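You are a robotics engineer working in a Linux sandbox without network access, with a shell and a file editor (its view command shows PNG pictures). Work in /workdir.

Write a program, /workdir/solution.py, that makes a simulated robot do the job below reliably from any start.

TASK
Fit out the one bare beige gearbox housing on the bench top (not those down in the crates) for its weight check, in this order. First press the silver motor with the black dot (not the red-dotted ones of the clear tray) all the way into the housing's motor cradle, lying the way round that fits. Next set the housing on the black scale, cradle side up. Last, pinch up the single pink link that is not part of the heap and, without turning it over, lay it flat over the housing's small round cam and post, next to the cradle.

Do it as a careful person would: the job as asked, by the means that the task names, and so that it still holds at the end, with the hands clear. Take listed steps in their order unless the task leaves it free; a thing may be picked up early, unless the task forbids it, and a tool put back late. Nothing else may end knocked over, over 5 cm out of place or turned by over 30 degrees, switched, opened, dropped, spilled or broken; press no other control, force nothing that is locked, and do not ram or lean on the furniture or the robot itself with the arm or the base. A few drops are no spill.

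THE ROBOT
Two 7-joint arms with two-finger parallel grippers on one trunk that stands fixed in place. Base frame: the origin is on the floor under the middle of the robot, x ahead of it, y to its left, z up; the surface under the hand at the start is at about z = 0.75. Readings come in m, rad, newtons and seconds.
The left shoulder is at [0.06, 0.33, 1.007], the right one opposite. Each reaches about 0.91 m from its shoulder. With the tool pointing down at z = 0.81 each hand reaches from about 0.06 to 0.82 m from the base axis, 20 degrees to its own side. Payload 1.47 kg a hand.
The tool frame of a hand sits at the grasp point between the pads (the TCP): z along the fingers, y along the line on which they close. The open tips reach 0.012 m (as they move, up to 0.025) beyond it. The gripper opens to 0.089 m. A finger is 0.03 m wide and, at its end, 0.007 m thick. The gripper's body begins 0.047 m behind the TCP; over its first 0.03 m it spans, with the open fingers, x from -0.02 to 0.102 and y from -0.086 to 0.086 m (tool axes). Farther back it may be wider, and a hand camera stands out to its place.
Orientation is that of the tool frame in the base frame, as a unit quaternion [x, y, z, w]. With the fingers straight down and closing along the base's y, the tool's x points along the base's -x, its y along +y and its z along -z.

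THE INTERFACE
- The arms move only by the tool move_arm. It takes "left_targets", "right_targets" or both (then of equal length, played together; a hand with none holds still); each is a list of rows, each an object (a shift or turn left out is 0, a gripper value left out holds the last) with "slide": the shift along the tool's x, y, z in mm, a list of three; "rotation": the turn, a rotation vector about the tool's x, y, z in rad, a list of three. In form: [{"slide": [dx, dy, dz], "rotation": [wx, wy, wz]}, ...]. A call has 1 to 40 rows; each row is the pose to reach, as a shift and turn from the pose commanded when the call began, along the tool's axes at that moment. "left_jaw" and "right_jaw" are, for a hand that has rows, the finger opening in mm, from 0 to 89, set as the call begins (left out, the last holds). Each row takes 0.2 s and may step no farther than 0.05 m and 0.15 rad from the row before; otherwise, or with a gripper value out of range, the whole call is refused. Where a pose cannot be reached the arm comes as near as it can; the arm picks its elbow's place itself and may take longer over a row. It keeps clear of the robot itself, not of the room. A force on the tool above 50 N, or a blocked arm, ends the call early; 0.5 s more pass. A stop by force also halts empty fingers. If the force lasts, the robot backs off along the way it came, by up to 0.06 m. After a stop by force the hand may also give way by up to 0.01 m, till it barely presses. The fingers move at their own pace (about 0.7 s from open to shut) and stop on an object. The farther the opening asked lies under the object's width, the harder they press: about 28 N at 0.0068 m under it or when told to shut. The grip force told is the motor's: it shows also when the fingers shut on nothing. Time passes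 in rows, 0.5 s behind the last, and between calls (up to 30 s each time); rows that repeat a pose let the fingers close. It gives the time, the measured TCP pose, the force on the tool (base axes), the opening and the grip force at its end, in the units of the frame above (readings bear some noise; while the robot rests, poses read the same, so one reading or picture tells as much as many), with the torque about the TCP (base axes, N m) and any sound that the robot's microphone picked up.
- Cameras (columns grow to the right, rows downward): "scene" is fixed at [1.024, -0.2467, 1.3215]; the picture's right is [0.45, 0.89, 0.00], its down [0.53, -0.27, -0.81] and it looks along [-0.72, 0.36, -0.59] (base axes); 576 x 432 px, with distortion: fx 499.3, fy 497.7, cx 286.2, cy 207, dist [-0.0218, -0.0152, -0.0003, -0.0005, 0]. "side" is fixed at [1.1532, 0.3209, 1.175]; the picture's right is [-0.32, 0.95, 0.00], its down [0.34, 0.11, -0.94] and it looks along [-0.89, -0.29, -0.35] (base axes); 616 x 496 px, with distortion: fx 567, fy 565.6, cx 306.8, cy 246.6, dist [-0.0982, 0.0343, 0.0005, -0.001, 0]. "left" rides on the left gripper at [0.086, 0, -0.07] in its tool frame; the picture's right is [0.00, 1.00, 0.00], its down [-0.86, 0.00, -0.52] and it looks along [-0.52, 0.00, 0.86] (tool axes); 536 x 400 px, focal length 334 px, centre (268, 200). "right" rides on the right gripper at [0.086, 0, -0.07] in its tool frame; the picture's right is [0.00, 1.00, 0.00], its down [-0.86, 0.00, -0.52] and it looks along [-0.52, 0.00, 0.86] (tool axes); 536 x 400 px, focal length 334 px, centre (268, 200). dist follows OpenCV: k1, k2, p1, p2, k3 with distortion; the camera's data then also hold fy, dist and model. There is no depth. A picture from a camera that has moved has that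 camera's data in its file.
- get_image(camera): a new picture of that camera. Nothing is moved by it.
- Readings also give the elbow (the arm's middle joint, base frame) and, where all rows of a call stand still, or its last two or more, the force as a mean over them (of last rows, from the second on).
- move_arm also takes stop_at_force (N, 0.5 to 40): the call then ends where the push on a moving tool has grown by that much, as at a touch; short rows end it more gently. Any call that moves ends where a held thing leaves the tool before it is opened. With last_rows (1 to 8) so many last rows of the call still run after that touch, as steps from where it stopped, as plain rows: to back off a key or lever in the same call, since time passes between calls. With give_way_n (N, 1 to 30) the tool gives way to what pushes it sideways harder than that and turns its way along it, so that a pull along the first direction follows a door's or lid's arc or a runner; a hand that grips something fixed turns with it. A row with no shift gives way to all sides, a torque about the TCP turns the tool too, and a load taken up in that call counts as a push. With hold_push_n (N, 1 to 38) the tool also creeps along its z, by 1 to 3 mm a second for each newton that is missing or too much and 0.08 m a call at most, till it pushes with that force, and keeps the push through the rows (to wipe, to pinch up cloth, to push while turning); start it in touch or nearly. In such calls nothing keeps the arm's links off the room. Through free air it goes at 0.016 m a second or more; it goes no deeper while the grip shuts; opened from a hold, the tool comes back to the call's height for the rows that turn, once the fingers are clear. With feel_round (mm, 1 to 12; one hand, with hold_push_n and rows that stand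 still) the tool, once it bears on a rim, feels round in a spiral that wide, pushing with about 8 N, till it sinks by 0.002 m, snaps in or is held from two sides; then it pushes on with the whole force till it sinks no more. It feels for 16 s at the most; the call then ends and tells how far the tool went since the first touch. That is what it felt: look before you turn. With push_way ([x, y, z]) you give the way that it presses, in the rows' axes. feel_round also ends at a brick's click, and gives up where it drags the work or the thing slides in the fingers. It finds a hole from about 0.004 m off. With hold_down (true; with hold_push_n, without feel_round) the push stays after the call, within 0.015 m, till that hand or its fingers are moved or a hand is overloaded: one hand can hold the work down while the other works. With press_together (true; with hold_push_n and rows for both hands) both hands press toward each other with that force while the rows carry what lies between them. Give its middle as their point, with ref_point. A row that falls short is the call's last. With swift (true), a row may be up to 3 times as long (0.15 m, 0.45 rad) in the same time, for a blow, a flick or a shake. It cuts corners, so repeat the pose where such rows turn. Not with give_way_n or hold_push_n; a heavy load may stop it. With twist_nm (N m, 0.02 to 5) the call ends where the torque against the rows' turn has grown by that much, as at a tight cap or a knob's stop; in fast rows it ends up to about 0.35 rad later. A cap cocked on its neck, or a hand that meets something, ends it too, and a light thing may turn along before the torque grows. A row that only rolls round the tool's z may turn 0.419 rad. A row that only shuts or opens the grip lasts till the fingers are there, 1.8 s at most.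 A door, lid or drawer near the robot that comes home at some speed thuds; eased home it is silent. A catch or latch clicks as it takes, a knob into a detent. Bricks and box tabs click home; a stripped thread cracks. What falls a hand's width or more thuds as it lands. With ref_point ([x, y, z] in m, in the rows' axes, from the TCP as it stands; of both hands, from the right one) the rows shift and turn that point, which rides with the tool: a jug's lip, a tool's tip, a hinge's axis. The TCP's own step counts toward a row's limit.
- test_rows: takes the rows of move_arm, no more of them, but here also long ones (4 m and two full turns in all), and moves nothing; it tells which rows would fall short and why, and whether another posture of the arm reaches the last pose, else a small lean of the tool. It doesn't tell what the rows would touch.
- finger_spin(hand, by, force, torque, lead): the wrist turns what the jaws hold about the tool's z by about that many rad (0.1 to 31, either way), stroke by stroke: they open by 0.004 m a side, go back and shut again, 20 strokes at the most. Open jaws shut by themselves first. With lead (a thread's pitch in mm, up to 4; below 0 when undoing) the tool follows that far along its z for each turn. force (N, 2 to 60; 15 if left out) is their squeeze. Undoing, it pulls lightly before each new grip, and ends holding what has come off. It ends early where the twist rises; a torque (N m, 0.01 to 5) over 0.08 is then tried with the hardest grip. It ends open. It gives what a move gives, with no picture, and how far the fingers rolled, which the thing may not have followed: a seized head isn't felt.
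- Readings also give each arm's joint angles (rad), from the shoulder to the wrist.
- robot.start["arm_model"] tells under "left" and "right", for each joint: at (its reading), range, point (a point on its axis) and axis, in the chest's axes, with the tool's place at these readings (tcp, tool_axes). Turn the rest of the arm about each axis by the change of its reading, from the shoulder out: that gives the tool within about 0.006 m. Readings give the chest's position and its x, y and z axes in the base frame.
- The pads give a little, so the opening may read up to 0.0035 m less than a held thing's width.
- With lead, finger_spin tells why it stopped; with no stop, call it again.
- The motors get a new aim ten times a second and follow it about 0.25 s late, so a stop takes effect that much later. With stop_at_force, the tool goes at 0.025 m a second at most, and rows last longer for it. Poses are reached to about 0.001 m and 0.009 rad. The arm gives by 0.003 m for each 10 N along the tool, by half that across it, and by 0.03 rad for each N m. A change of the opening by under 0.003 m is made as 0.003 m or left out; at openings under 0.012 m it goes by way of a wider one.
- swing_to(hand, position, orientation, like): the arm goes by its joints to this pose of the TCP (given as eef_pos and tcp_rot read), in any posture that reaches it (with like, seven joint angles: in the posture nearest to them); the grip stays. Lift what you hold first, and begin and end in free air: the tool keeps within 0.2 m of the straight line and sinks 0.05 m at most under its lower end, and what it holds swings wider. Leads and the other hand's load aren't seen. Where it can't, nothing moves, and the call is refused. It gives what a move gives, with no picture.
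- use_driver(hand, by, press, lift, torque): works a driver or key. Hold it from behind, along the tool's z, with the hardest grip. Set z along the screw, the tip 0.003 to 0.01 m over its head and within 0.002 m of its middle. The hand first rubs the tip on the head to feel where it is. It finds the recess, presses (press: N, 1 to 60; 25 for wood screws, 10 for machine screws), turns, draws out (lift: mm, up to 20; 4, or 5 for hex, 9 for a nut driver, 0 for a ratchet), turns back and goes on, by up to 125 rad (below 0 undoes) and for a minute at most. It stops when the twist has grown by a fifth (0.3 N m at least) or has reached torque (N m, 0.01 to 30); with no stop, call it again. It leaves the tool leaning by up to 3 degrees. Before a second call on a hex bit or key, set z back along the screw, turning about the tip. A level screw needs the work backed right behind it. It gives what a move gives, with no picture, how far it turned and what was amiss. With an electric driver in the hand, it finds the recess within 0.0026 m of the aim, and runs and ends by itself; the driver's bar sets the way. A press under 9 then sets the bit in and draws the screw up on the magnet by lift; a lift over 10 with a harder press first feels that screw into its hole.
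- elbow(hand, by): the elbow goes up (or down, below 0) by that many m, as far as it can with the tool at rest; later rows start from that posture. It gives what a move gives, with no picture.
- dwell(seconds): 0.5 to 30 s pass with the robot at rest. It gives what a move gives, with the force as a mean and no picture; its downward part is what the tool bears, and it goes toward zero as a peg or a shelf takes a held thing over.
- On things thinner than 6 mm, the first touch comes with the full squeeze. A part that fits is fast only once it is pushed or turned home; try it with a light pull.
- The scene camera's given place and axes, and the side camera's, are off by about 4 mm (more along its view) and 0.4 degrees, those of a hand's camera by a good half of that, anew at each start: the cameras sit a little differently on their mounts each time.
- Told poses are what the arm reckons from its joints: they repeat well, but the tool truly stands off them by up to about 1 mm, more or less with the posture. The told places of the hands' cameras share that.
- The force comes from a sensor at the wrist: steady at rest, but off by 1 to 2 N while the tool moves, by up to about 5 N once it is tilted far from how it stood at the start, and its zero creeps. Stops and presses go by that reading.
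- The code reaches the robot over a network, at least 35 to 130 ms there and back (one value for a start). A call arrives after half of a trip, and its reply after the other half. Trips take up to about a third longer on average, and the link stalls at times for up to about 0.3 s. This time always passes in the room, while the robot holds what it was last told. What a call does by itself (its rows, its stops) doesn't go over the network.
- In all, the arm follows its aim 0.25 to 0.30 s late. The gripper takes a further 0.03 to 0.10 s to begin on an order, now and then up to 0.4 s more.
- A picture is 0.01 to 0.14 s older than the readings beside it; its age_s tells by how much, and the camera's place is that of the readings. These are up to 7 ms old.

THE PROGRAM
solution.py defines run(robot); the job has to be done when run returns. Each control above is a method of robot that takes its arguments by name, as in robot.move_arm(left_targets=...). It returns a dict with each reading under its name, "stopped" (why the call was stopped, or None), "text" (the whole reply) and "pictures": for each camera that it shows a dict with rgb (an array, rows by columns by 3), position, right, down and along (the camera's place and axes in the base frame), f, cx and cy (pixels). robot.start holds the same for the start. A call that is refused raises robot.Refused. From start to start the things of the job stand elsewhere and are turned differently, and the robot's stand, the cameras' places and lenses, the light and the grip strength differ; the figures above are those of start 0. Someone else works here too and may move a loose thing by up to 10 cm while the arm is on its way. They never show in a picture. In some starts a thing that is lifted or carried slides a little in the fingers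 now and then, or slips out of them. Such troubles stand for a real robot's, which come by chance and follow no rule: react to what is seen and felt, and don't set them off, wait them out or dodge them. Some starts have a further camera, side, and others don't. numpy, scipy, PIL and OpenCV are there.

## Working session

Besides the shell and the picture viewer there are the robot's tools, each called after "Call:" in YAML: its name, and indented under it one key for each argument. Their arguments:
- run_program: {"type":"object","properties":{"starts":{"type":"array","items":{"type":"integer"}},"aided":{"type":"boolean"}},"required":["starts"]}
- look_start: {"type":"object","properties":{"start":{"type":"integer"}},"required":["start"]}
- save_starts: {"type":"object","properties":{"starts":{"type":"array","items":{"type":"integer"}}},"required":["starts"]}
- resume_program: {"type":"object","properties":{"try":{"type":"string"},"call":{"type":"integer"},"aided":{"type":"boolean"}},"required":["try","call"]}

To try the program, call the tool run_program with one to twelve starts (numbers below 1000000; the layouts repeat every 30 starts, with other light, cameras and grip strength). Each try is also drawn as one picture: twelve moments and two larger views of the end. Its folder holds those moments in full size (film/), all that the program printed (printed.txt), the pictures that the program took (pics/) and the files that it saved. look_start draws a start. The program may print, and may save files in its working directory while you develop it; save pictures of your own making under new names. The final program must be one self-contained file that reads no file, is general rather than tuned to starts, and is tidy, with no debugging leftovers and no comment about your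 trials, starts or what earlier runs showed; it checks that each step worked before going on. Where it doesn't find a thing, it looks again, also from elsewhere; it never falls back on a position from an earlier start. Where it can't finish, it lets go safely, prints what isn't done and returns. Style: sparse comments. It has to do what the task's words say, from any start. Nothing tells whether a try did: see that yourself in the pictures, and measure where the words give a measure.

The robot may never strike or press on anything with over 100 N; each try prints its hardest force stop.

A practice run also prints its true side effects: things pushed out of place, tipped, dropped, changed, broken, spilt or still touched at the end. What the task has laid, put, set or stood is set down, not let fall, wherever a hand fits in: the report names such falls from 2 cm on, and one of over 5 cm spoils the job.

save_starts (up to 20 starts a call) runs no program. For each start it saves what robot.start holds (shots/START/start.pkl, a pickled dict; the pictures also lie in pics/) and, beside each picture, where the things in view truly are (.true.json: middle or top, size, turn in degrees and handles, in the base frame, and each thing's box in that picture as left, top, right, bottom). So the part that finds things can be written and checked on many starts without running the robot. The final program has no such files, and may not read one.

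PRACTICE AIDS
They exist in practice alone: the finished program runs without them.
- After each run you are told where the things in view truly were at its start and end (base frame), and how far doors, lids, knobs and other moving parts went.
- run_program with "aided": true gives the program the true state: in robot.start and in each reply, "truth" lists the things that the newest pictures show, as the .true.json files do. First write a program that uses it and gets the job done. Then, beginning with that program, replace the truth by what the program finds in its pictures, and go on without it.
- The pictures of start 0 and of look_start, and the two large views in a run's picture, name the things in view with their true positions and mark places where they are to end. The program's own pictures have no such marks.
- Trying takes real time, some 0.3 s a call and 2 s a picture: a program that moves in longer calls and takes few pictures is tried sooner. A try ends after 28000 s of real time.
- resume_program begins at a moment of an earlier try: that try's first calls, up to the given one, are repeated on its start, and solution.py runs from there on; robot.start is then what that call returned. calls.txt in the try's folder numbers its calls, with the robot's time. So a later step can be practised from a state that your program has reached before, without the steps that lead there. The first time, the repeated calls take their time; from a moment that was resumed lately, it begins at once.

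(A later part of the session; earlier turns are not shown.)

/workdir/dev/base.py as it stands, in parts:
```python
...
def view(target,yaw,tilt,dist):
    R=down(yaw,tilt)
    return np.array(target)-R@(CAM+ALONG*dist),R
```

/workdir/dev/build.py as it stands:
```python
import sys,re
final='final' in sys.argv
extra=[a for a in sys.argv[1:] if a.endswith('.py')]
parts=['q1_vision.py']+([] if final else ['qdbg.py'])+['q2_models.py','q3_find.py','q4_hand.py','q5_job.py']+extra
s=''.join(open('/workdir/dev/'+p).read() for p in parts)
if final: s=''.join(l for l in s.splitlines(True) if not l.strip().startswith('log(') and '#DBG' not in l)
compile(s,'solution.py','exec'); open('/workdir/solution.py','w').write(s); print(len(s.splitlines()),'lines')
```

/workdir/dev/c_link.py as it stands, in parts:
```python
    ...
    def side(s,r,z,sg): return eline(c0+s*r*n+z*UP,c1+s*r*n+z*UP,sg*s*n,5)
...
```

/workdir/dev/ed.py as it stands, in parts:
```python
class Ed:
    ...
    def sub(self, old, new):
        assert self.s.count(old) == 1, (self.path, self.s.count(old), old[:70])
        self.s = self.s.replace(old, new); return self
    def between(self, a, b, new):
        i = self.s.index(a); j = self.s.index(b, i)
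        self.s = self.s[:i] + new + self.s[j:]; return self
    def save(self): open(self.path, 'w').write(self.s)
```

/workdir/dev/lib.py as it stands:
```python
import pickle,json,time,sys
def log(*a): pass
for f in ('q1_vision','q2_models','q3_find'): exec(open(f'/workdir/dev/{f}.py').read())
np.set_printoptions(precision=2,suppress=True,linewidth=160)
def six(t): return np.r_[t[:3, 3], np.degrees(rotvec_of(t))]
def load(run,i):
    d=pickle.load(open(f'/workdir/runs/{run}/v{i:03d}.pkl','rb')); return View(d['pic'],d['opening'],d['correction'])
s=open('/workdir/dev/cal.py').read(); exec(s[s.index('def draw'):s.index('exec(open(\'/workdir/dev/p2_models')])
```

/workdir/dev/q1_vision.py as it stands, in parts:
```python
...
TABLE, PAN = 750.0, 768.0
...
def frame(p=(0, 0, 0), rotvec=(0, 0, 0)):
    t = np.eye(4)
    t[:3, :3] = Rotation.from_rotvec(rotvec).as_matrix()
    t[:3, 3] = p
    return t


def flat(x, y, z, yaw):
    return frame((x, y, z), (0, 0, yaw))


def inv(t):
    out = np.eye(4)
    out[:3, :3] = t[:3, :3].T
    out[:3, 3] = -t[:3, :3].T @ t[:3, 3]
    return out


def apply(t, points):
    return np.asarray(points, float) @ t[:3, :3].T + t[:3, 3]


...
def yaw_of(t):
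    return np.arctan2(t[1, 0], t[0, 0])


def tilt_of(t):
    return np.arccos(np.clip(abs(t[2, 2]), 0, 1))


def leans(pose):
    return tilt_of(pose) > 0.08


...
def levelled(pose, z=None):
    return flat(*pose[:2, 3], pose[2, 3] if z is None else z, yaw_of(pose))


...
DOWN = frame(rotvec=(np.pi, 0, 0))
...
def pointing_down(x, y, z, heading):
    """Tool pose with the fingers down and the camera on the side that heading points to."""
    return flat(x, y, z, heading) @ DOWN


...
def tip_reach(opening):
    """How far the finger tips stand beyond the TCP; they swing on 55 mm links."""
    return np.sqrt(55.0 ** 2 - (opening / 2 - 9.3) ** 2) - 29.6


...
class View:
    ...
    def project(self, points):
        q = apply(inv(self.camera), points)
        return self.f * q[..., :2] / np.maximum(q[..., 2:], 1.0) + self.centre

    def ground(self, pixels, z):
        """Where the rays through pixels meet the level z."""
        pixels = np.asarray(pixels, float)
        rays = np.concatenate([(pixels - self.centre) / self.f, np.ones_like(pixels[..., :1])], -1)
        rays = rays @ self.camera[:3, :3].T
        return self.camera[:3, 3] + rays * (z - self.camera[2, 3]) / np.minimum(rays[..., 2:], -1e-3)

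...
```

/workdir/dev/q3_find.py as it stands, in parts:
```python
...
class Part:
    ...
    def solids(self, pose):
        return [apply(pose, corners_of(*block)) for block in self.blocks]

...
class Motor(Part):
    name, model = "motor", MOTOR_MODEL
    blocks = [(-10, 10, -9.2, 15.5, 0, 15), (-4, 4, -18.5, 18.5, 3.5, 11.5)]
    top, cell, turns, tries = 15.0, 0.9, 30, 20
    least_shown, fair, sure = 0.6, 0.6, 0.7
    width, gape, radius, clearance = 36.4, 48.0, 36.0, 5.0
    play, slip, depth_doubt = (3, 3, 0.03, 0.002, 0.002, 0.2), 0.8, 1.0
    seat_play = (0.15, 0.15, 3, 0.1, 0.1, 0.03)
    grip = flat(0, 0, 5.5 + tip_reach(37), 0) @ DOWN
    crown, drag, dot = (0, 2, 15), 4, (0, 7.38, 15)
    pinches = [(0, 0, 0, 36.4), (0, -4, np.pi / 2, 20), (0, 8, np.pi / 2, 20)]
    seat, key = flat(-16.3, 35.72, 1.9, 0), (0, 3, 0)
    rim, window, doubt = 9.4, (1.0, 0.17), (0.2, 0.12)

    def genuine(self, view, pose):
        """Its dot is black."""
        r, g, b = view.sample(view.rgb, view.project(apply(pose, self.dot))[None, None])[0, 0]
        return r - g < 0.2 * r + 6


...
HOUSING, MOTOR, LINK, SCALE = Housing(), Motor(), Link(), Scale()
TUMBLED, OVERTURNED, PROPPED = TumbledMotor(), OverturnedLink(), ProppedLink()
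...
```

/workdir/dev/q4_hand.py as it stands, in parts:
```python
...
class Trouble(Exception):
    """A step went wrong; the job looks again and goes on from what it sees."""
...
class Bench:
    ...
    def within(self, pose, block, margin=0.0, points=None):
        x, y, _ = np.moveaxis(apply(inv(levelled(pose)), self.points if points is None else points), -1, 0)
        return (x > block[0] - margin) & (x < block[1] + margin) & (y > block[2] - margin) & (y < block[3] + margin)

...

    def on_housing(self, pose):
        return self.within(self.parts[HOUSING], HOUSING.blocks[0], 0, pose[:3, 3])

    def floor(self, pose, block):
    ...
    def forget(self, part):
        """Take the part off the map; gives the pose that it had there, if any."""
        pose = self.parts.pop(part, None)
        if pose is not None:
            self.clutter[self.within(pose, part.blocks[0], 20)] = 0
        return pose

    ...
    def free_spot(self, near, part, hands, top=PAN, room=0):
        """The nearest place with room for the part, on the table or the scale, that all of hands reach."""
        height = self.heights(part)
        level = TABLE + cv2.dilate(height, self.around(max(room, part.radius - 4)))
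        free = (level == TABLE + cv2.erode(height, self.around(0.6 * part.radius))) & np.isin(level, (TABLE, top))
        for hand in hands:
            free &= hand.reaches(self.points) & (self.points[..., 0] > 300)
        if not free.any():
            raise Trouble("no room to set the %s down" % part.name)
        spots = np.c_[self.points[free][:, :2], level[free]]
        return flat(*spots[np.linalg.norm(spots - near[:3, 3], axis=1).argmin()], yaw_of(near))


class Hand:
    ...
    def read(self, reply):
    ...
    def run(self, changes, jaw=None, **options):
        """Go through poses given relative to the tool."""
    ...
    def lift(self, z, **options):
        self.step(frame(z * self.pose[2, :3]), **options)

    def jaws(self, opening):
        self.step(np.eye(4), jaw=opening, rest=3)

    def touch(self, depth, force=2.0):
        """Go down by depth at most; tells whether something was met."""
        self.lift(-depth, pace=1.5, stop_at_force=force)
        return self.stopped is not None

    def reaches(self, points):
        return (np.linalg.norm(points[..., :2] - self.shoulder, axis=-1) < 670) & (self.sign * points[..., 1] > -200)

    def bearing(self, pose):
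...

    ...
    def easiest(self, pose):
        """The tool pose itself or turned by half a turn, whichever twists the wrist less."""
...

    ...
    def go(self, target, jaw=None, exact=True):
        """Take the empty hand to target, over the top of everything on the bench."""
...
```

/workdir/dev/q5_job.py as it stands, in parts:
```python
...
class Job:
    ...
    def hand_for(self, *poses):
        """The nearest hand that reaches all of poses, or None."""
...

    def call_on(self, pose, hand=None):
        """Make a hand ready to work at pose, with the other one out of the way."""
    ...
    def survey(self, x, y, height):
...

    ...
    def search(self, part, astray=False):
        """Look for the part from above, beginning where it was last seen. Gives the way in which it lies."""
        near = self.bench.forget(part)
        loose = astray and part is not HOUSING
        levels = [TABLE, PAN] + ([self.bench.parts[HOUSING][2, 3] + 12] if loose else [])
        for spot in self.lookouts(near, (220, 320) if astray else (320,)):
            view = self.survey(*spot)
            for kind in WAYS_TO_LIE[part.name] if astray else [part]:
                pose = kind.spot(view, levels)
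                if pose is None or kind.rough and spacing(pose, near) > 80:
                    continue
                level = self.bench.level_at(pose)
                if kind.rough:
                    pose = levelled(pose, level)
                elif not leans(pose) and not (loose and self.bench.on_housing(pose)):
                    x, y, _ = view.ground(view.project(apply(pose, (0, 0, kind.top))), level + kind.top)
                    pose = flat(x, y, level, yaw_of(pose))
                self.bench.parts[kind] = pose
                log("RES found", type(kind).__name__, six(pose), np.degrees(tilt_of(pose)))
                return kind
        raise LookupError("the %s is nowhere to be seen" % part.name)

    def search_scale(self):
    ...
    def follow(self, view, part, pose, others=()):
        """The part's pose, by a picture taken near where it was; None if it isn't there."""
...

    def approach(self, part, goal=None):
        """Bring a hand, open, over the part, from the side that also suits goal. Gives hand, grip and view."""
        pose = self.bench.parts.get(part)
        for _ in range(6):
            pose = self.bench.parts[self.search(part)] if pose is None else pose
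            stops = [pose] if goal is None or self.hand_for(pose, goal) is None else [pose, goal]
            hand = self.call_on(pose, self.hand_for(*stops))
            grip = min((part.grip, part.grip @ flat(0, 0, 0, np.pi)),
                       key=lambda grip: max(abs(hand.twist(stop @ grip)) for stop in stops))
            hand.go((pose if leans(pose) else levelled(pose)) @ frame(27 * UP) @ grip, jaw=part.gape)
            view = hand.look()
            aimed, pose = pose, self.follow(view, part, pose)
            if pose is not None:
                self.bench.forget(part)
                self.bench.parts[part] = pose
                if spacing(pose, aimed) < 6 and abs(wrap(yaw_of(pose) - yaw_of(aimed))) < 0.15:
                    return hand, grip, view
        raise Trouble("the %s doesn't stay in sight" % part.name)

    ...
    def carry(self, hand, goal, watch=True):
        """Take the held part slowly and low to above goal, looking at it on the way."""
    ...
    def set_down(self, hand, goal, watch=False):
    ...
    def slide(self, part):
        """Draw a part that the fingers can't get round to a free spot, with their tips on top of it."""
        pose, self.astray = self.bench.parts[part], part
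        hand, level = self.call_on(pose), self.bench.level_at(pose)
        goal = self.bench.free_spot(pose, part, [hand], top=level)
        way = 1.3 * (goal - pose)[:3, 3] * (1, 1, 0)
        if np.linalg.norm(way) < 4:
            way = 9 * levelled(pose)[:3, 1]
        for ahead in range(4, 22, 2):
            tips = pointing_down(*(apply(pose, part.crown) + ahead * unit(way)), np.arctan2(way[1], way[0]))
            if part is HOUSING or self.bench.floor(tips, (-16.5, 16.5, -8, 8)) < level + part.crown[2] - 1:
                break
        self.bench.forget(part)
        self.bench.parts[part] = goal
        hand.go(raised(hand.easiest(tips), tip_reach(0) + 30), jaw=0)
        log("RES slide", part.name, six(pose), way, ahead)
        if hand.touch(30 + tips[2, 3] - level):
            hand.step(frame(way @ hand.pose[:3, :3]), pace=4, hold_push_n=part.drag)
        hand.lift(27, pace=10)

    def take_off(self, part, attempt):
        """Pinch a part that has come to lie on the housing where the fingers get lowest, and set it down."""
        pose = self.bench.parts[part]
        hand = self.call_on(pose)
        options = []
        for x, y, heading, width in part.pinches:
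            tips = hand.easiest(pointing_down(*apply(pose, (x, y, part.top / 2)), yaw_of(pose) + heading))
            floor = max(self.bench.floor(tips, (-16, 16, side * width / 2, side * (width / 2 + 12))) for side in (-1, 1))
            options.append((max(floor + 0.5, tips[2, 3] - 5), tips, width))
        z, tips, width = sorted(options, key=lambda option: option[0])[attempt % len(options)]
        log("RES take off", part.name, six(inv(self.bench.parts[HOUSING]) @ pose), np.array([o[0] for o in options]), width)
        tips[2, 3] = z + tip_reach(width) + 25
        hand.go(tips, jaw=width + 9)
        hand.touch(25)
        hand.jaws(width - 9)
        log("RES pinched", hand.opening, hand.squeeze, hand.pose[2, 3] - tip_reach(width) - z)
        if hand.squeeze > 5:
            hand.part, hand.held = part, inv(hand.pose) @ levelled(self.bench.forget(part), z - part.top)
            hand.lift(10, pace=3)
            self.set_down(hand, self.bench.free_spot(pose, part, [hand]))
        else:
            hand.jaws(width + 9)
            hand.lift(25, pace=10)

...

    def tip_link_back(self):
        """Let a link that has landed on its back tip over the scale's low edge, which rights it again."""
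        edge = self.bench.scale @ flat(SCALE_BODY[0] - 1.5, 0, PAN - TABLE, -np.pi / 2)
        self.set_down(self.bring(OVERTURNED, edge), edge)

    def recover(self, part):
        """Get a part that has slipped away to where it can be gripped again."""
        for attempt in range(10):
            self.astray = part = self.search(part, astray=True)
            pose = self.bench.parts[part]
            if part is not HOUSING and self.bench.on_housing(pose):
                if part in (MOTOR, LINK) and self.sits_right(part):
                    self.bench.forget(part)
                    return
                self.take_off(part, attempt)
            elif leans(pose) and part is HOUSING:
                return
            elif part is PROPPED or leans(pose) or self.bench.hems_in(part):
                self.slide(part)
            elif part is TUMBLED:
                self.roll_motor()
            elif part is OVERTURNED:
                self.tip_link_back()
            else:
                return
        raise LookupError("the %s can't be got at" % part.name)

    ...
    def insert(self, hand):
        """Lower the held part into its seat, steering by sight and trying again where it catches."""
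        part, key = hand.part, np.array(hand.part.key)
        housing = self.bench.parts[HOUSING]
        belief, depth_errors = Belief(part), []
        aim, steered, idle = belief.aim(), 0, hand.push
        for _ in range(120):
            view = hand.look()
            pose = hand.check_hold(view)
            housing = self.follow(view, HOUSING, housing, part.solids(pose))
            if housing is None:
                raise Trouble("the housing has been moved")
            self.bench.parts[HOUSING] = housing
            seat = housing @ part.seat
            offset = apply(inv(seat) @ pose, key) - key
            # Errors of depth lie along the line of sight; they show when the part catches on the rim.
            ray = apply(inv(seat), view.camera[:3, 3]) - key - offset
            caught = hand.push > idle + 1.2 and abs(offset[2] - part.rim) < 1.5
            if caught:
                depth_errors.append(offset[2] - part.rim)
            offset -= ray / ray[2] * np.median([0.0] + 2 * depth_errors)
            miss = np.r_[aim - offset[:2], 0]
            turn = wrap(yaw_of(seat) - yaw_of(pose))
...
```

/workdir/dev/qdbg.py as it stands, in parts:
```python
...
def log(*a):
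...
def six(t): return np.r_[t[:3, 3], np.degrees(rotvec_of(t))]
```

```bash
cd /workdir/dev; cat f.py x4.py qdbg.py show.sh v2.py r2.py ed.py; ls /workdir /workdir/runs | tail -50; cat /workdir/runs/031_start16/log.txt | grep RES | head -80
```

```text
FAULT_TABLE = {15: [("motor", 22), ("link", 20)], 16: [("motor", 17), ("housing", 110), ("link", 6)], 17: [("motor", 6), ("link", 95)], 18: [("motor", 25), ("link", 85)]}

# fault injector: lets go of a part at a set distance from its goal
import os, json
START = int(os.getcwd().rsplit("start", 1)[1].split("/")[0]) if "start" in os.getcwd() else 0
FAULTS = {int(k): v for k, v in FAULT_TABLE.items()}.get(START, [])
_carry, _run = Job.carry, Hand.run
def carry(self, hand, goal, watch=True):
    hand.goal = goal if watch and FAULTS and FAULTS[0][0] == hand.part.name and (hand.part is HOUSING and goal[2, 3] > 760 or goal[2,3] not in (TABLE, PAN)) else None
    try:
        _carry(self, hand, goal, watch)
    finally:
        hand.goal = None
def run_(self, changes, jaw=None, **options):
    goal = getattr(self, "goal", None)
    if goal is not None:
        d = [spacing(self.pose @ c @ self.held, goal) for c in changes]
        hit = [i for i, x in enumerate(d) if x <= FAULTS[0][1]]
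        if hit:
            self.goal = None
            i = hit[0]
            last = changes[i]
            if i and d[i - 1] > d[i]:
                k = (d[i - 1] - FAULTS[0][1]) / (d[i - 1] - d[i]); last = last.copy()
                last[:3, 3] = changes[i - 1][:3, 3] * (1 - k) + k * last[:3, 3]
            _run(self, changes[:i] + [last, last])
            log("RES FAULT", FAULTS.pop(0), six(inv(goal) @ self.pose @ self.held))
            self.jaws(self.part.width + 8)
            return
    _run(self, changes, jaw, **options)
Job.carry, Hand.run = carry, run_

import pickle
np.set_printoptions(precision=2, suppress=True, linewidth=200)
LOG = open("log.txt", "w")
SHOTS = [0]
def log(*a):
    LOG.write(" ".join(("%.2f" % x) if isinstance(x, (float, np.floating)) else str(x) for x in a) + "\n"); LOG.flush()
def keep(hand, picture):
    SHOTS[0] += 1
    pickle.dump(dict(pic=picture, opening=hand.opening, correction=np.eye(4) if hand.correction is None else hand.correction, pose=hand.pose, side=hand.side, held=hand.held), open("v%03d.pkl" % SHOTS[0], "wb"))
    log("look", SHOTS[0], hand.side)
def six(t): return np.r_[t[:3, 3], np.degrees(rotvec_of(t))]
#!/bin/bash
for r in "$@"; do echo == $r; grep -E "RES|look" /workdir/runs/$r/log.txt | grep -v "RES ins \|calibr\|seated? \|RES scale" | awk '/^look/{l=$2; next} {print "v" l, $0}' | sed 's/RES //; s/dict_values//; s/np\.//g; s/float64//g; s/  */ /g' | cut -c1-150; done
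from lib import *
# usage: v2.py zoom ncols run:i,i,i ...
k=float(sys.argv[1]); n=int(sys.argv[2]); ims=[]
for a in sys.argv[3:]:
    run,idx=a.split(':')
    for i in map(int,idx.split(',')):
        v=load(run,i); c=v.project(apply(v.tool,(0,0,38))); W,H=400,300
        M=np.array([[1/k,0,c[0]-W/2/k],[0,1/k,c[1]-H/2/k]])
        if k<1: M=np.array([[536/W,0,0],[0,400/H,0]])
        im=cv2.warpAffine((255*(v.rgb.clip(0,255)/255)**.7).astype(np.uint8),M,(W,H),flags=cv2.INTER_CUBIC|cv2.WARP_INVERSE_MAP)
        cv2.putText(im,run[9:]+':'+str(i),(5,20),0,.7,(255,255,0),2); ims.append(im)
sheet('a',ims,n)
from lib import *
# r2.py x y z half run:i,i ...
ims=[]; x,y,z,h=map(float,sys.argv[1:5])
for a in sys.argv[5:]:
    run,idx=a.split(':')
    for i in map(int,idx.split(',')):
        v=load(run,i)
        g=np.stack(np.meshgrid(x+np.linspace(-h,h,300),y-np.linspace(-h,h,300),z),-1)[:,:,0]
        im=(255*(v.sample(v.rgb,v.project(g)).clip(0,255)/255)**.8).astype(np.uint8); cv2.putText(im,run[9:]+':'+str(i),(5,15),0,.5,(255,255,0),1); ims.append(im)
sheet('a',ims,4)
class Ed:
    def __init__(self, path): self.path, self.s = path, open(path).read()
    def sub(self, old, new):
        assert self.s.count(old) == 1, (self.path, self.s.count(old), old[:70])
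        self.s = self.s.replace(old, new); return self
    def between(self, a, b, new):
        i = self.s.index(a); j = self.s.index(b, i)
        self.s = self.s[:i] + new + self.s[j:]; return self
    def save(self): open(self.path, 'w').write(self.s)
009_start0
010_start0
011_start13
012_start0
013_start0
013_start2
014_start0
014_start13
014_start21
015_start13
016_start13
017_start13
018_start13
019_start13
020_start13
021_start0
021_start1
021_start2
021_start21
021_start3
021_start4
022_start10
022_start11
022_start21
022_start5
022_start6
022_start7
022_start8
022_start9
023_start13
024_start13
024_start5
024_start9
025_start13
026_start12
026_start13
026_start14
027_start12
027_start14
027_start15
028_start15
028_start16
028_start17
028_start18
029_start13
030_start13
031_start15
031_start16
031_start17
031_start18
RES calibrated right [ 3.09 -2.18 -5.61 -0.1   0.07  0.11] 1.00
RES scale [ 576.85 -169.7   750.47    0.      0.      0.05]
RES calibrated left [-1.9   0.09  0.5   0.26  0.2  -0.16] 1.00
RES found Housing [318.5  121.11 750.     0.     0.    55.64] 0.00
RES seated? motor [-0.   -0.    1.36 11.05 -0.38 -2.2 ] 0.26
RES seated? link [ 1.42  1.34  0.   -0.01  0.    1.99] 0.03
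RES inspect [318.23 121.13 749.44   0.11  -0.02  55.6 ] dict_values([False, np.False_, False])
RES found Motor [443.   -18.06 750.     0.     0.    90.56] 0.00
RES picked motor 36.30 19.50 [ 0.26 -0.2  -0.44  0.01 -0.    0.29] 0.91
RES FAULT ('motor', 17) [ -3.58 -16.2   22.2    0.05   0.11   2.49]
RES TROUBLE the motor left the fingers
RES tumbled [  0.23 281.36 121.91   0.87]
RES found TumbledMotor [281.33 121.09 750.     0.     0.    47.9 ] 0.00
RES take off motor [-20.89  30.43   0.55  -0.09   0.06  -7.7 ] [763.44 769.49 769.49] 36.40
RES pinched 27.10 0.40 0.99
RES tumbled [  0.   277.09  11.59   3.67]
RES tumbled [  0.   373.52 177.99   4.97]
RES tumbled [  0.   460.92 246.25   0.26]
RES tumbled [  0.01 329.95 214.33   5.5 ]
RES tumbled [  0.01 340.64 -29.01   1.05]
RES tumbled [  0.   336.21 373.92   0.7 ]
RES tumbled [  0.   448.09 135.36   0.09]
RES tumbled [  0.01 371.52 175.35   0.09]
RES tumbled [  0.   258.06 312.94   0.09]
RES tumbled [  0.08 224.17 -43.27   2.18]
RES tumbled [  0.   385.8  187.97   3.05]
RES tumbled [  0.05 373.88 -28.12   0.96]
RES tumbled [  0.   480.37 176.96   0.09]
RES tumbled [  0.   271.17 400.79   0.26]
RES tumbled [  0.01 496.81 331.65   0.09]
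RES tumbled [   0.01  619.86 -271.69    3.23]
RES tumbled [  0.   365.17 469.49   0.17]
RES tumbled [  0.07 656.4  -39.56   4.45]
RES tumbled [   0.    242.02 -146.23    0.09]
RES tumbled [   0.    478.17 -109.57    0.52]
RES tumbled [   0.04  633.47 -263.87    4.1 ]
```

```bash
cd /workdir/dev; grep -n "look\|step" /workdir/runs/031_start16/log.txt | sed -n 20,60p | cut -c1-150; python r2.py 290 120 762 60 031_start16:13,14,15,16
```

```text
24:step left [363.3 150.  985. ] 0 jaw 89 88.80 0.20 -0.50 
25:look 6 left
28:step left [321.6 114.8 875.5] -34 jaw 68.00 67.70 0.00 -0.10 
29:step left [323.3 114.3 803. ] -34 jaw 68.00 67.70 0.10 -0.20 
30:look 7 left
35:step left [322.6 114.3 875.5] -34 jaw None 67.70 0.10 -0.10 
36:step left [363.7 150.3 985.2] 0 jaw 89 88.80 0.00 -0.80 
37:look 8 left
40:step left [330.4 430.3 950.4] 0 jaw None 88.80 0.20 -0.10 
41:step right [445.  -19.  873.5] 90 jaw 48.00 48.50 0.00 -0.40 
42:step right [442.3 -18.5 807. ] 90 jaw 48.00 48.50 0.10 0.20 
43:look 9 right
45:step right [444.2 -20.2 780.6] 90 jaw None 48.50 0.10 0.20 
46:step right [444.1 -20.2 780.6] 90 jaw 27.40 36.30 19.50 0.10 
47:look 10 right
49:step right [383.1  30.2 785.1] 78 jaw None 36.30 19.70 -0.10 
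50:look 11 right
52:step right [331.9  73.1 804.9] 67 jaw None 36.30 19.60 -0.30 
53:look 12 right
55:step right [290.6 115.6 804.1] 58 jaw None 36.30 19.80 -0.20 
57:step right [290.7 115.5 804.1] 58 jaw 44.40 44.90 0.10 0.10 
58:look 13 right
61:step right [290.9 115.4 835. ] 58 jaw None 44.90 0.10 0.00 
62:step right [291.  115.9 874.4] 58 jaw None 44.90 0.20 0.10 
63:step right [ 328.8 -430.3  952. ] 0 jaw None 44.90 0.00 -0.20 
64:step left [267.5 114.9 874.5] 0 jaw 89 88.40 0.00 -0.60 
65:step left [268.3 116.2 865.3] 0 jaw 89 88.40 0.00 -0.60 
66:look 14 left
72:step left [268.3 115.9 875.5] 0 jaw None 88.80 0.10 -0.60 
73:step left [281.9 121.1 874.6] -132 jaw 45.40 45.20 0.10 0.00 
74:step left [281.1 121.5 813.4] -132 jaw 45.40 45.20 0.00 0.00 
75:step left [281.2 120.6 788.2] -132 jaw None 45.20 0.00 0.10 
76:step left [281.3 120.6 789.1] -132 jaw 27.40 27.10 0.40 2.70 
78:step left [281.2 120.6 788.1] -132 jaw 45.40 45.20 0.00 0.10 
79:step left [281.  121.1 813.1] -132 jaw None 45.20 0.00 -0.40 
80:step left [281. 121. 875.] -132 jaw None 45.20 0.00 0.10 
81:step left [267.8 121.2 875.8] 0 jaw 89 88.80 0.10 -0.30 
82:step left [268.5 121.3 864.6] 0 jaw 89 88.80 0.10 -0.40 
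83:look 15 left
87:step left [267.8 121.2 965.1] 0 jaw 89 88.80 0.10 -0.80 
88:look 16 left
```

View /workdir/dev/a.png

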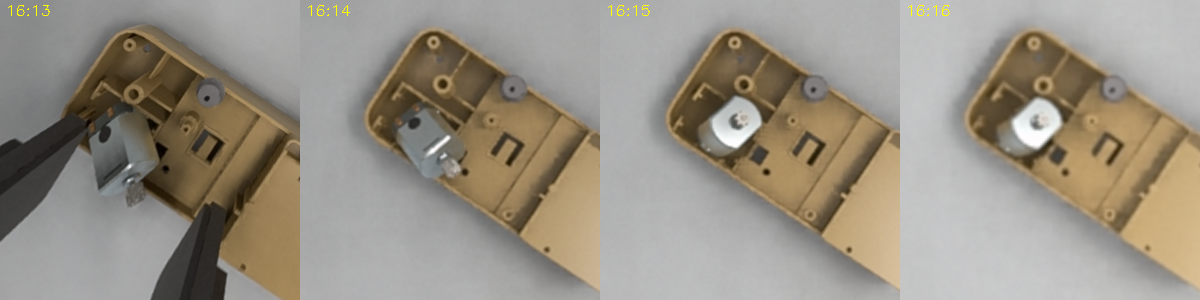

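```bash
cd /workdir/dev; cp q5_job.py /tmp/q5_before.py; cat > /tmp/e.py <<'EOF'
from ed import Ed
e = Ed('q5_job.py')
e.sub('''            view = self.survey(*spot)
            for kind in WAYS''', '''            view = self.survey(*spot)
            if loose:
                self.track_housing(view)
            for kind in WAYS''')
e.sub('''    def approach(self, part, goal=None):''', '''    def track_housing(self, view, others=()):
        """Update the housing's pose from the picture; tells whether it is seen there."""
        pose = self.follow(view, HOUSING, self.bench.parts[HOUSING], others)
        if pose is not None:
            self.bench.parts[HOUSING] = pose
        return pose is not None

    def approach(self, part, goal=None):''')
e.sub('''        housing = self.bench.parts[HOUSING]
        belief, depth_errors''', '''        belief, depth_errors''')
e.sub('''            housing = self.follow(view, HOUSING, housing, part.solids(pose))
            if housing is None:
                raise Trouble("the housing has been moved")
            self.bench.parts[HOUSING] = housing
            seat = housing @ part.seat
''', '''            if not self.track_housing(view, part.solids(pose)):
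                raise Trouble("the housing has been moved")
            seat = self.bench.parts[HOUSING] @ part.seat
''')
e.sub('''        pose, self.astray = self.bench.parts[part], part
        hand, level''', '''        pose, self.astray = self.bench.parts[part], part
        if self.bench.on_housing(part):
            return
        hand, level''')
e.sub('''                elif not leans(pose) and not (loose and self.bench.on_housing(pose)):
                    x, y, _ = view.ground(view.project(apply(pose, (0, 0, kind.top))), level + kind.top)
                    pose = flat(x, y, level, yaw_of(pose))
                self.bench.parts[kind] = pose
''', '''                self.bench.parts[kind] = pose
                if not (kind.rough or leans(pose) or self.bench.on_housing(kind)):
                    x, y, _ = view.ground(view.project(apply(pose, (0, 0, kind.top))), level + kind.top)
                    self.bench.parts[kind] = flat(x, y, level, yaw_of(pose))
''')
e.sub('''                if kind.rough:
                    pose = levelled(pose, level)
                self.bench.parts[kind] = pose
''', '''                self.bench.parts[kind] = levelled(pose, level) if kind.rough else pose
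''')
e.sub('six(pose), np.degrees(tilt_of(pose)))', 'six(self.bench.parts[kind]), np.degrees(tilt_of(pose)))')
e.sub('''            if part is not HOUSING and self.bench.on_housing(pose):
                if part in''', '''            if self.bench.on_housing(part):
                if part in''')
e.between('''        hand.jaws(width - 9)
        log("RES pinched"''', '''    def tip_link_back''', '''        hand.jaws(6)
        log("RES pinched", hand.opening, hand.squeeze, hand.pose[2, 3] - tip_reach(width) - z)
        if hand.squeeze < 5:
            hand.jaws(width + 9)
            hand.lift(25, pace=10)
            return
        hand.part, hand.held = part, inv(hand.pose) @ levelled(self.bench.forget(part), z - part.top)
        hand.lift(10, pace=3)
        stood_up = isinstance(part, Motor) and hand.opening < width - 12
        if stood_up:
            self.roll_off(hand)
        else:
            self.set_down(hand, self.bench.free_spot(pose, part, [hand]))

    def roll_motor(self):
        """Roll a tumbled motor on towards its underside, holding it by its ends."""
        pose = self.bench.parts[TUMBLED]
        hand = self.call_on(pose, self.hand_for(pose, self.rolling_spot(pose, TUMBLED)))
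        tips = hand.easiest(pointing_down(*pose[:2, 3], TABLE + 30.5, yaw_of(pose)))
        hand.go(tips @ inv(MOTOR.bite), jaw=MOTOR.gape + 4)
        if hand.touch(22, force=4):
            hand.lift(20, pace=10)
            self.slide(TUMBLED)
            return
        hand.jaws(MOTOR.width - 9)
        log("RES roll", hand.opening, hand.squeeze)
        if hand.squeeze < 5:
            hand.jaws(MOTOR.gape)
            hand.lift(40, pace=10)
            return
        hand.part, hand.held = TUMBLED, inv(hand.pose) @ self.bench.forget(TUMBLED)
        self.roll_off(hand)

    def rolling_spot(self, pose, part):
        return self.bench.free_spot(flat(440, pose[1, 3] / 4, TABLE, 0), part, self.hands, top=TABLE, room=56)

    def roll_off(self, hand):
        """Tilt the tool just over a free spot and let the held motor go, so that it lies on another side."""
        part = hand.part
        spot = self.rolling_spot(hand.pose, part)
        upright = pointing_down(*spot[:2, 3], TABLE + 17, hand.bearing(spot))
        self.carry(hand, levelled(upright @ inv(part.bite) @ hand.held, TABLE), watch=False)
        hand.run([inv(hand.pose) @ upright @ frame(rotvec=(0, tilt, 0)) @ inv(part.bite)
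                  for tilt in np.linspace(0, 1.2, 16)])
        log("RES rolled", six(spot), six(hand.pose))
        hand.touch(12)
        hand.jaws(part.gape)
        hand.part, self.bench.parts[part] = None, spot
        hand.lift(40, pace=10)

''')
e.save()
e = Ed('q4_hand.py')
e.sub('''    def on_housing(self, pose):
        return self.within(self.parts[HOUSING], HOUSING.blocks[0], 0, pose[:3, 3])
''', '''    def on_housing(self, part):
        return part is not HOUSING and self.within(self.parts[HOUSING], HOUSING.blocks[0], 0, self.parts[part][:3, 3])
''')
e.sub('''free &= hand.reaches(self.points) & (self.points[..., 0] > 300)''', '''free &= hand.reaches(self.points) & (np.abs(self.points[..., 0] - 460) < 160)''')
e.save()
e = Ed('q3_find.py')
e.sub('''    grip = flat(0, 0, 5.5 + tip_reach(37), 0) @ DOWN
''', '''    grip, bite = flat(0, 0, 5.5 + tip_reach(37), 0) @ DOWN, frame((-6, 0, tip_reach(36.4) - 3))
''')
e.save()
EOF
python - <<'EOF'
import sys; sys.path.insert(0,'/workdir/dev'); exec(open('/tmp/e.py').read())
EOF
sed -n '/def search(self/,/def search_scale/p' q5_job.py
cat > f.py <<'EOF'
FAULT_TABLE = {15: [("motor", 14), ("link", 12)], 16: [("motor", 17), ("housing", 110), ("link", 6)], 17: [("motor", 6), ("link", 95)], 14: []}
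EOF
python build.py f.py x4.py
```

```text
    def search(self, part, astray=False):
        """Look for the part from above, beginning where it was last seen. Gives the way in which it lies."""
        near = self.bench.forget(part)
        loose = astray and part is not HOUSING
        levels = [TABLE, PAN] + ([self.bench.parts[HOUSING][2, 3] + 12] if loose else [])
        for spot in self.lookouts(near, (220, 320) if astray else (320,)):
            view = self.survey(*spot)
            if loose:
                self.track_housing(view)
            for kind in WAYS_TO_LIE[part.name] if astray else [part]:
                pose = kind.spot(view, levels)
                if pose is None or kind.rough and spacing(pose, near) > 80:
                    continue
                level = self.bench.level_at(pose)
                self.bench.parts[kind] = levelled(pose, level) if kind.rough else pose
                if not (kind.rough or leans(pose) or self.bench.on_housing(kind)):
                    x, y, _ = view.ground(view.project(apply(pose, (0, 0, kind.top))), level + kind.top)
                    self.bench.parts[kind] = flat(x, y, level, yaw_of(pose))
                log("RES found", type(kind).__name__, six(self.bench.parts[kind]), np.degrees(tilt_of(pose)))
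                return kind
        raise LookupError("the %s is nowhere to be seen" % part.name)

    def search_scale(self):
1423 lines
```

Call:
run_program:
  starts: [14,15,16,17]
  aided: true

```text
start 14: the program ran to its end; ended at 232 s after 163 calls; force stops 0; side effects: none; picture: runs/032_start14/film.png
truly, at the start (base frame, m): bare housing middle [0.358, 0.223, 0.761], turned -143.0 degrees; parts scale pan top [0.577, -0.07, 0.768], turned 90.0 degrees; crank link middle [0.341, -0.059, 0.752], turned 120.0 degrees; cam and post top [0.356, 0.202, 0.765], turned -143.0 degrees; reject dish middle [0.54, 0.135, 0.762], turned 90.0 degrees; parts scale middle [0.595, -0.07, 0.759], turned 90.0 degrees; black-dotted motor middle [0.443, 0.08, 0.757], turned 90.0 degrees; marker pen middle [0.61, 0.13, 0.759], turned 102.0 degrees; parts scale tare button middle [0.681, -0.015, 0.769], slid to -0.0 (shut 0.0, open 0.002); rubber stamp middle [0.65, -0.22, 0.789], turned -180.0 degrees; toy motor middle [0.725, 0.182, 0.772], turned 92.0 degrees; toy motor middle [0.725, 0.156, 0.772], turned 91.0 degrees; toy motor middle [0.726, 0.132, 0.772], turned 93.0 degrees; toy motor middle [0.727, 0.107, 0.772], turned 92.0 degrees; toy motor middle [0.767, 0.208, 0.772], turned 91.0 degrees; toy motor middle [0.768, 0.183, 0.772], turned 92.0 degrees
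truly, at the end (base frame, m): bare housing middle [0.579, -0.068, 0.779], turned -180.0 degrees; parts scale pan top [0.577, -0.07, 0.768], turned 90.0 degrees; crank link middle [0.565, -0.085, 0.785], turned -180.0 degrees; cam and post top [0.564, -0.084, 0.783], turned -180.0 degrees; black-dotted motor middle [0.594, -0.104, 0.777], turned -180.0 degrees; parts scale middle [0.595, -0.07, 0.759], turned 90.0 degrees; parts scale tare button middle [0.681, -0.015, 0.769], slid to -0.0 (shut 0.0, open 0.002); rubber stamp middle [0.65, -0.22, 0.789], turned -180.0 degrees; piece counter middle [0.75, 0.015, 0.759], turned 90.0 degrees; contact arm middle [0.806, -0.1, 0.826], turned to 100.0 degrees (shut -4.0, open 100.0); count key middle [0.768, 0.006, 0.768], slid to -0.0 (shut 0.0, open 0.002); marker pen middle [0.61, 0.13, 0.759], turned 102.0 degrees; zero key middle [0.768, 0.03, 0.768], slid to -0.0 (shut 0.0, open 0.002); reject dish middle [0.54, 0.135, 0.762], turned 90.0 degrees; toy motor middle [0.727, 0.107, 0.772], turned 92.0 degrees; toy motor middle [0.726, 0.132, 0.772], turned 93.0 degrees
truly, parts that move: parts scale tare button slides from 0 (shut) to 2 (open) mm: -0 at the start, -0 to -0 on the way, -0 at the end; contact arm turns from -4 (shut) to 100 (open) degrees: 100 at the start, 100 to 100 on the way, 100 at the end; count key slides from 0 (shut) to 2 (open) mm: -0 at the start, -0 to -0 on the way, -0 at the end; zero key slides from 0 (shut) to 2 (open) mm: -0 at the start, -0 to -0 on the way, -0 at the end
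Trying again: the link shifted in the fingers

start 15: the program ran to its end; ended at 421 s after 301 calls; force stops 0; side effects: none; picture: runs/032_start15/film.png
truly, at the start (base frame, m): bare housing middle [0.402, 0.115, 0.761], turned 63.0 degrees; parts scale pan top [0.627, -0.12, 0.768], turned 90.0 degrees; crank link middle [0.385, -0.104, 0.752], turned -23.0 degrees; cam and post top [0.395, 0.135, 0.765], turned 63.0 degrees; reject dish middle [0.59, 0.085, 0.762], turned 90.0 degrees; marker pen middle [0.66, 0.08, 0.759], turned 102.0 degrees; black-dotted motor middle [0.493, 0.03, 0.757], turned 90.0 degrees; toy motor middle [0.775, 0.131, 0.772], turned 92.0 degrees; motor cover middle [0.732, 0.5, 0.756], turned 165.0 degrees; parts scale middle [0.645, -0.12, 0.759], turned 90.0 degrees; toy motor middle [0.775, 0.106, 0.772], turned 91.0 degrees; toy motor middle [0.817, 0.157, 0.772], turned 90.0 degrees; toy motor middle [0.818, 0.132, 0.772], turned 92.0 degrees; toy motor middle [0.776, 0.081, 0.772], turned 92.0 degrees; toy motor middle [0.859, 0.183, 0.772], turned 90.0 degrees; toy motor middle [0.818, 0.107, 0.772], turned 91.0 degrees
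truly, at the end (base frame, m): bare housing middle [0.628, -0.12, 0.779], turned -180.0 degrees; parts scale pan top [0.627, -0.12, 0.768], turned 90.0 degrees; crank link middle [0.615, -0.137, 0.785], turned -180.0 degrees; cam and post top [0.614, -0.135, 0.783], turned -180.0 degrees; black-dotted motor middle [0.644, -0.156, 0.777], turned 180.0 degrees; parts scale middle [0.645, -0.12, 0.759], turned 90.0 degrees; parts scale tare button middle [0.731, -0.065, 0.769], slid to -0.0 (shut 0.0, open 0.002); rubber stamp middle [0.7, -0.27, 0.789], turned -180.0 degrees; piece counter middle [0.8, -0.035, 0.759], turned 90.0 degrees; contact arm middle [0.856, -0.15, 0.826], turned to 100.0 degrees (shut -4.0, open 100.0); count key middle [0.818, -0.044, 0.768], slid to -0.0 (shut 0.0, open 0.002); marker pen middle [0.66, 0.08, 0.759], turned 102.0 degrees; zero key middle [0.818, -0.02, 0.768], slid to -0.0 (shut 0.0, open 0.002); reject dish middle [0.59, 0.085, 0.762], turned 90.0 degrees; toy motor middle [0.777, 0.056, 0.772], turned 91.0 degrees; toy motor middle [0.776, 0.081, 0.772], turned 92.0 degrees
truly, parts that move: parts scale tare button slides from 0 (shut) to 2 (open) mm: -0 at the start, -0 to -0 on the way, -0 at the end; contact arm turns from -4 (shut) to 100 (open) degrees: 100 at the start, 100 to 100 on the way, 100 at the end; count key slides from 0 (shut) to 2 (open) mm: -0 at the start, -0 to -0 on the way, -0 at the end; zero key slides from 0 (shut) to 2 (open) mm: -0 at the start, -0 to -0 on the way, -0 at the end
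Trying again: the motor left the fingers
Trying again: the link left the fingers

start 16: the program ran to its end; ended at 360 s after 262 calls; force stops 0; side effects: none; picture: runs/032_start16/film.png
truly, at the start (base frame, m): bare housing middle [0.318, 0.12, 0.761], turned 56.0 degrees; parts scale pan top [0.577, -0.17, 0.768], turned 90.0 degrees; crank link middle [0.395, -0.132, 0.752], turned -164.0 degrees; cam and post top [0.313, 0.141, 0.765], turned 56.0 degrees; parts scale middle [0.595, -0.17, 0.759], turned 90.0 degrees; rubber stamp middle [0.65, -0.32, 0.789], turned -180.0 degrees; reject dish middle [0.54, 0.035, 0.762], turned 90.0 degrees; ink pad middle [0.575, -0.425, 0.758], turned 90.0 degrees; black-dotted motor middle [0.443, -0.02, 0.757], turned 90.0 degrees; marker pen middle [0.61, 0.03, 0.759], turned 102.0 degrees; parts scale tare button middle [0.681, -0.115, 0.769], slid to -0.0 (shut 0.0, open 0.002); contact arm middle [0.806, -0.2, 0.826], turned to 100.0 degrees (shut -4.0, open 100.0); toy motor middle [0.725, 0.082, 0.772], turned 92.0 degrees; toy motor middle [0.725, 0.056, 0.772], turned 91.0 degrees; toy motor middle [0.726, 0.032, 0.772], turned 93.0 degrees; toy motor middle [0.727, 0.007, 0.772], turned 92.0 degrees
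truly, at the end (base frame, m): bare housing middle [0.502, -0.11, 0.779], turned 159.0 degrees; parts scale pan top [0.577, -0.17, 0.768], turned 90.0 degrees; crank link middle [0.395, -0.132, 0.752], turned -164.0 degrees; cam and post top [0.482, -0.12, 0.783], turned 159.0 degrees; black-dotted motor middle [0.503, -0.15, 0.777], turned 159.0 degrees; parts scale middle [0.595, -0.17, 0.759], turned 90.0 degrees; reject dish middle [0.54, 0.035, 0.762], turned 90.0 degrees; parts scale tare button middle [0.681, -0.115, 0.769], slid to -0.0 (shut 0.0, open 0.002); marker pen middle [0.61, 0.03, 0.759], turned 102.0 degrees; rubber stamp middle [0.65, -0.32, 0.789], turned -180.0 degrees; toy motor middle [0.727, 0.007, 0.772], turned 92.0 degrees; piece counter middle [0.75, -0.085, 0.759], turned 90.0 degrees; toy motor middle [0.726, 0.032, 0.772], turned 93.0 degrees; count key middle [0.768, -0.094, 0.768], slid to -0.0 (shut 0.0, open 0.002); zero key middle [0.768, -0.07, 0.768], slid to -0.0 (shut 0.0, open 0.002); toy motor middle [0.725, 0.056, 0.772], turned 91.0 degrees
truly, parts that move: parts scale tare button slides from 0 (shut) to 2 (open) mm: -0 at the start, -0 to -0 on the way, -0 at the end; contact arm turns from -4 (shut) to 100 (open) degrees: 100 at the start, 100 to 100 on the way, 100 at the end; count key slides from 0 (shut) to 2 (open) mm: -0 at the start, -0 to -0 on the way, -0 at the end; zero key slides from 0 (shut) to 2 (open) mm: -0 at the start, -0 to -0 on the way, -0 at the end
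Trying again: the motor left the fingers
Trying again: the housing left the fingers
Trying again: the right arm fell short of a pose
Trying again: the right arm fell short of a pose
Trying again: the right arm fell short of a pose
Trying again: the right arm fell short of a pose
Trying again: the right arm fell short of a pose
Giving up: the right arm fell short of a pose
Not done: set the housing on the scale
Not done: lay the link over the cam and post

start 17: the program ran to its end; ended at 705 s after 448 calls; force stops 0; side effects: none; picture: runs/032_start17/film.png
truly, at the start (base frame, m): bare housing middle [0.303, 0.168, 0.761], turned -141.0 degrees; parts scale pan top [0.577, -0.12, 0.768], turned 90.0 degrees; crank link middle [0.361, -0.042, 0.752], turned -57.0 degrees; cam and post top [0.301, 0.146, 0.765], turned -141.0 degrees; parts scale middle [0.595, -0.12, 0.759], turned 90.0 degrees; black-dotted motor middle [0.443, 0.03, 0.757], turned 90.0 degrees; reject dish middle [0.54, 0.085, 0.762], turned 90.0 degrees; marker pen middle [0.61, 0.08, 0.759], turned 102.0 degrees; parts scale tare button middle [0.681, -0.065, 0.769], slid to -0.0 (shut 0.0, open 0.002); rubber stamp middle [0.65, -0.27, 0.789], turned -180.0 degrees; toy motor middle [0.725, 0.132, 0.772], turned 92.0 degrees; toy motor middle [0.725, 0.106, 0.772], turned 91.0 degrees; toy motor middle [0.726, 0.082, 0.772], turned 93.0 degrees; toy motor middle [0.767, 0.158, 0.772], turned 91.0 degrees; toy motor middle [0.727, 0.057, 0.772], turned 92.0 degrees; toy motor middle [0.768, 0.133, 0.772], turned 92.0 degrees
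truly, at the end (base frame, m): bare housing middle [0.357, 0.215, 0.761], turned -128.0 degrees; parts scale pan top [0.577, -0.12, 0.768], turned 90.0 degrees; crank link middle [0.361, -0.042, 0.752], turned -57.0 degrees; cam and post top [0.36, 0.193, 0.765], turned -128.0 degrees; black-dotted motor middle [0.395, 0.204, 0.766], turned -134.0 degrees; reject dish middle [0.54, 0.085, 0.762], turned 90.0 degrees; marker pen middle [0.61, 0.08, 0.759], turned 102.0 degrees; ink pad middle [0.575, -0.375, 0.758], turned 90.0 degrees; toy motor middle [0.725, 0.132, 0.772], turned 92.0 degrees; toy motor middle [0.725, 0.106, 0.772], turned 91.0 degrees; toy motor middle [0.726, 0.082, 0.772], turned 93.0 degrees; toy motor middle [0.727, 0.057, 0.772], turned 92.0 degrees; toy motor middle [0.767, 0.158, 0.772], turned 91.0 degrees; rubber stamp middle [0.65, -0.27, 0.789], turned -180.0 degrees; toy motor middle [0.768, 0.133, 0.772], turned 92.0 degrees; toy motor middle [0.768, 0.108, 0.772], turned 91.0 degrees
truly, parts that move: parts scale tare button slides from 0 (shut) to 2 (open) mm: -0 at the start, -0 to -0 on the way, -0 at the end; contact arm turns from -4 (shut) to 100 (open) degrees: 100 at the start, 100 to 100 on the way, 100 at the end; count key slides from 0 (shut) to 2 (open) mm: -0 at the start, -0 to -0 on the way, -0 at the end; zero key slides from 0 (shut) to 2 (open) mm: -0 at the start, -0 to -0 on the way, -0 at the end
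Trying again: the motor left the fingers
Not done: press the motor into its cradle
Not done: set the housing on the scale
Not done: lay the link over the cam and post
```

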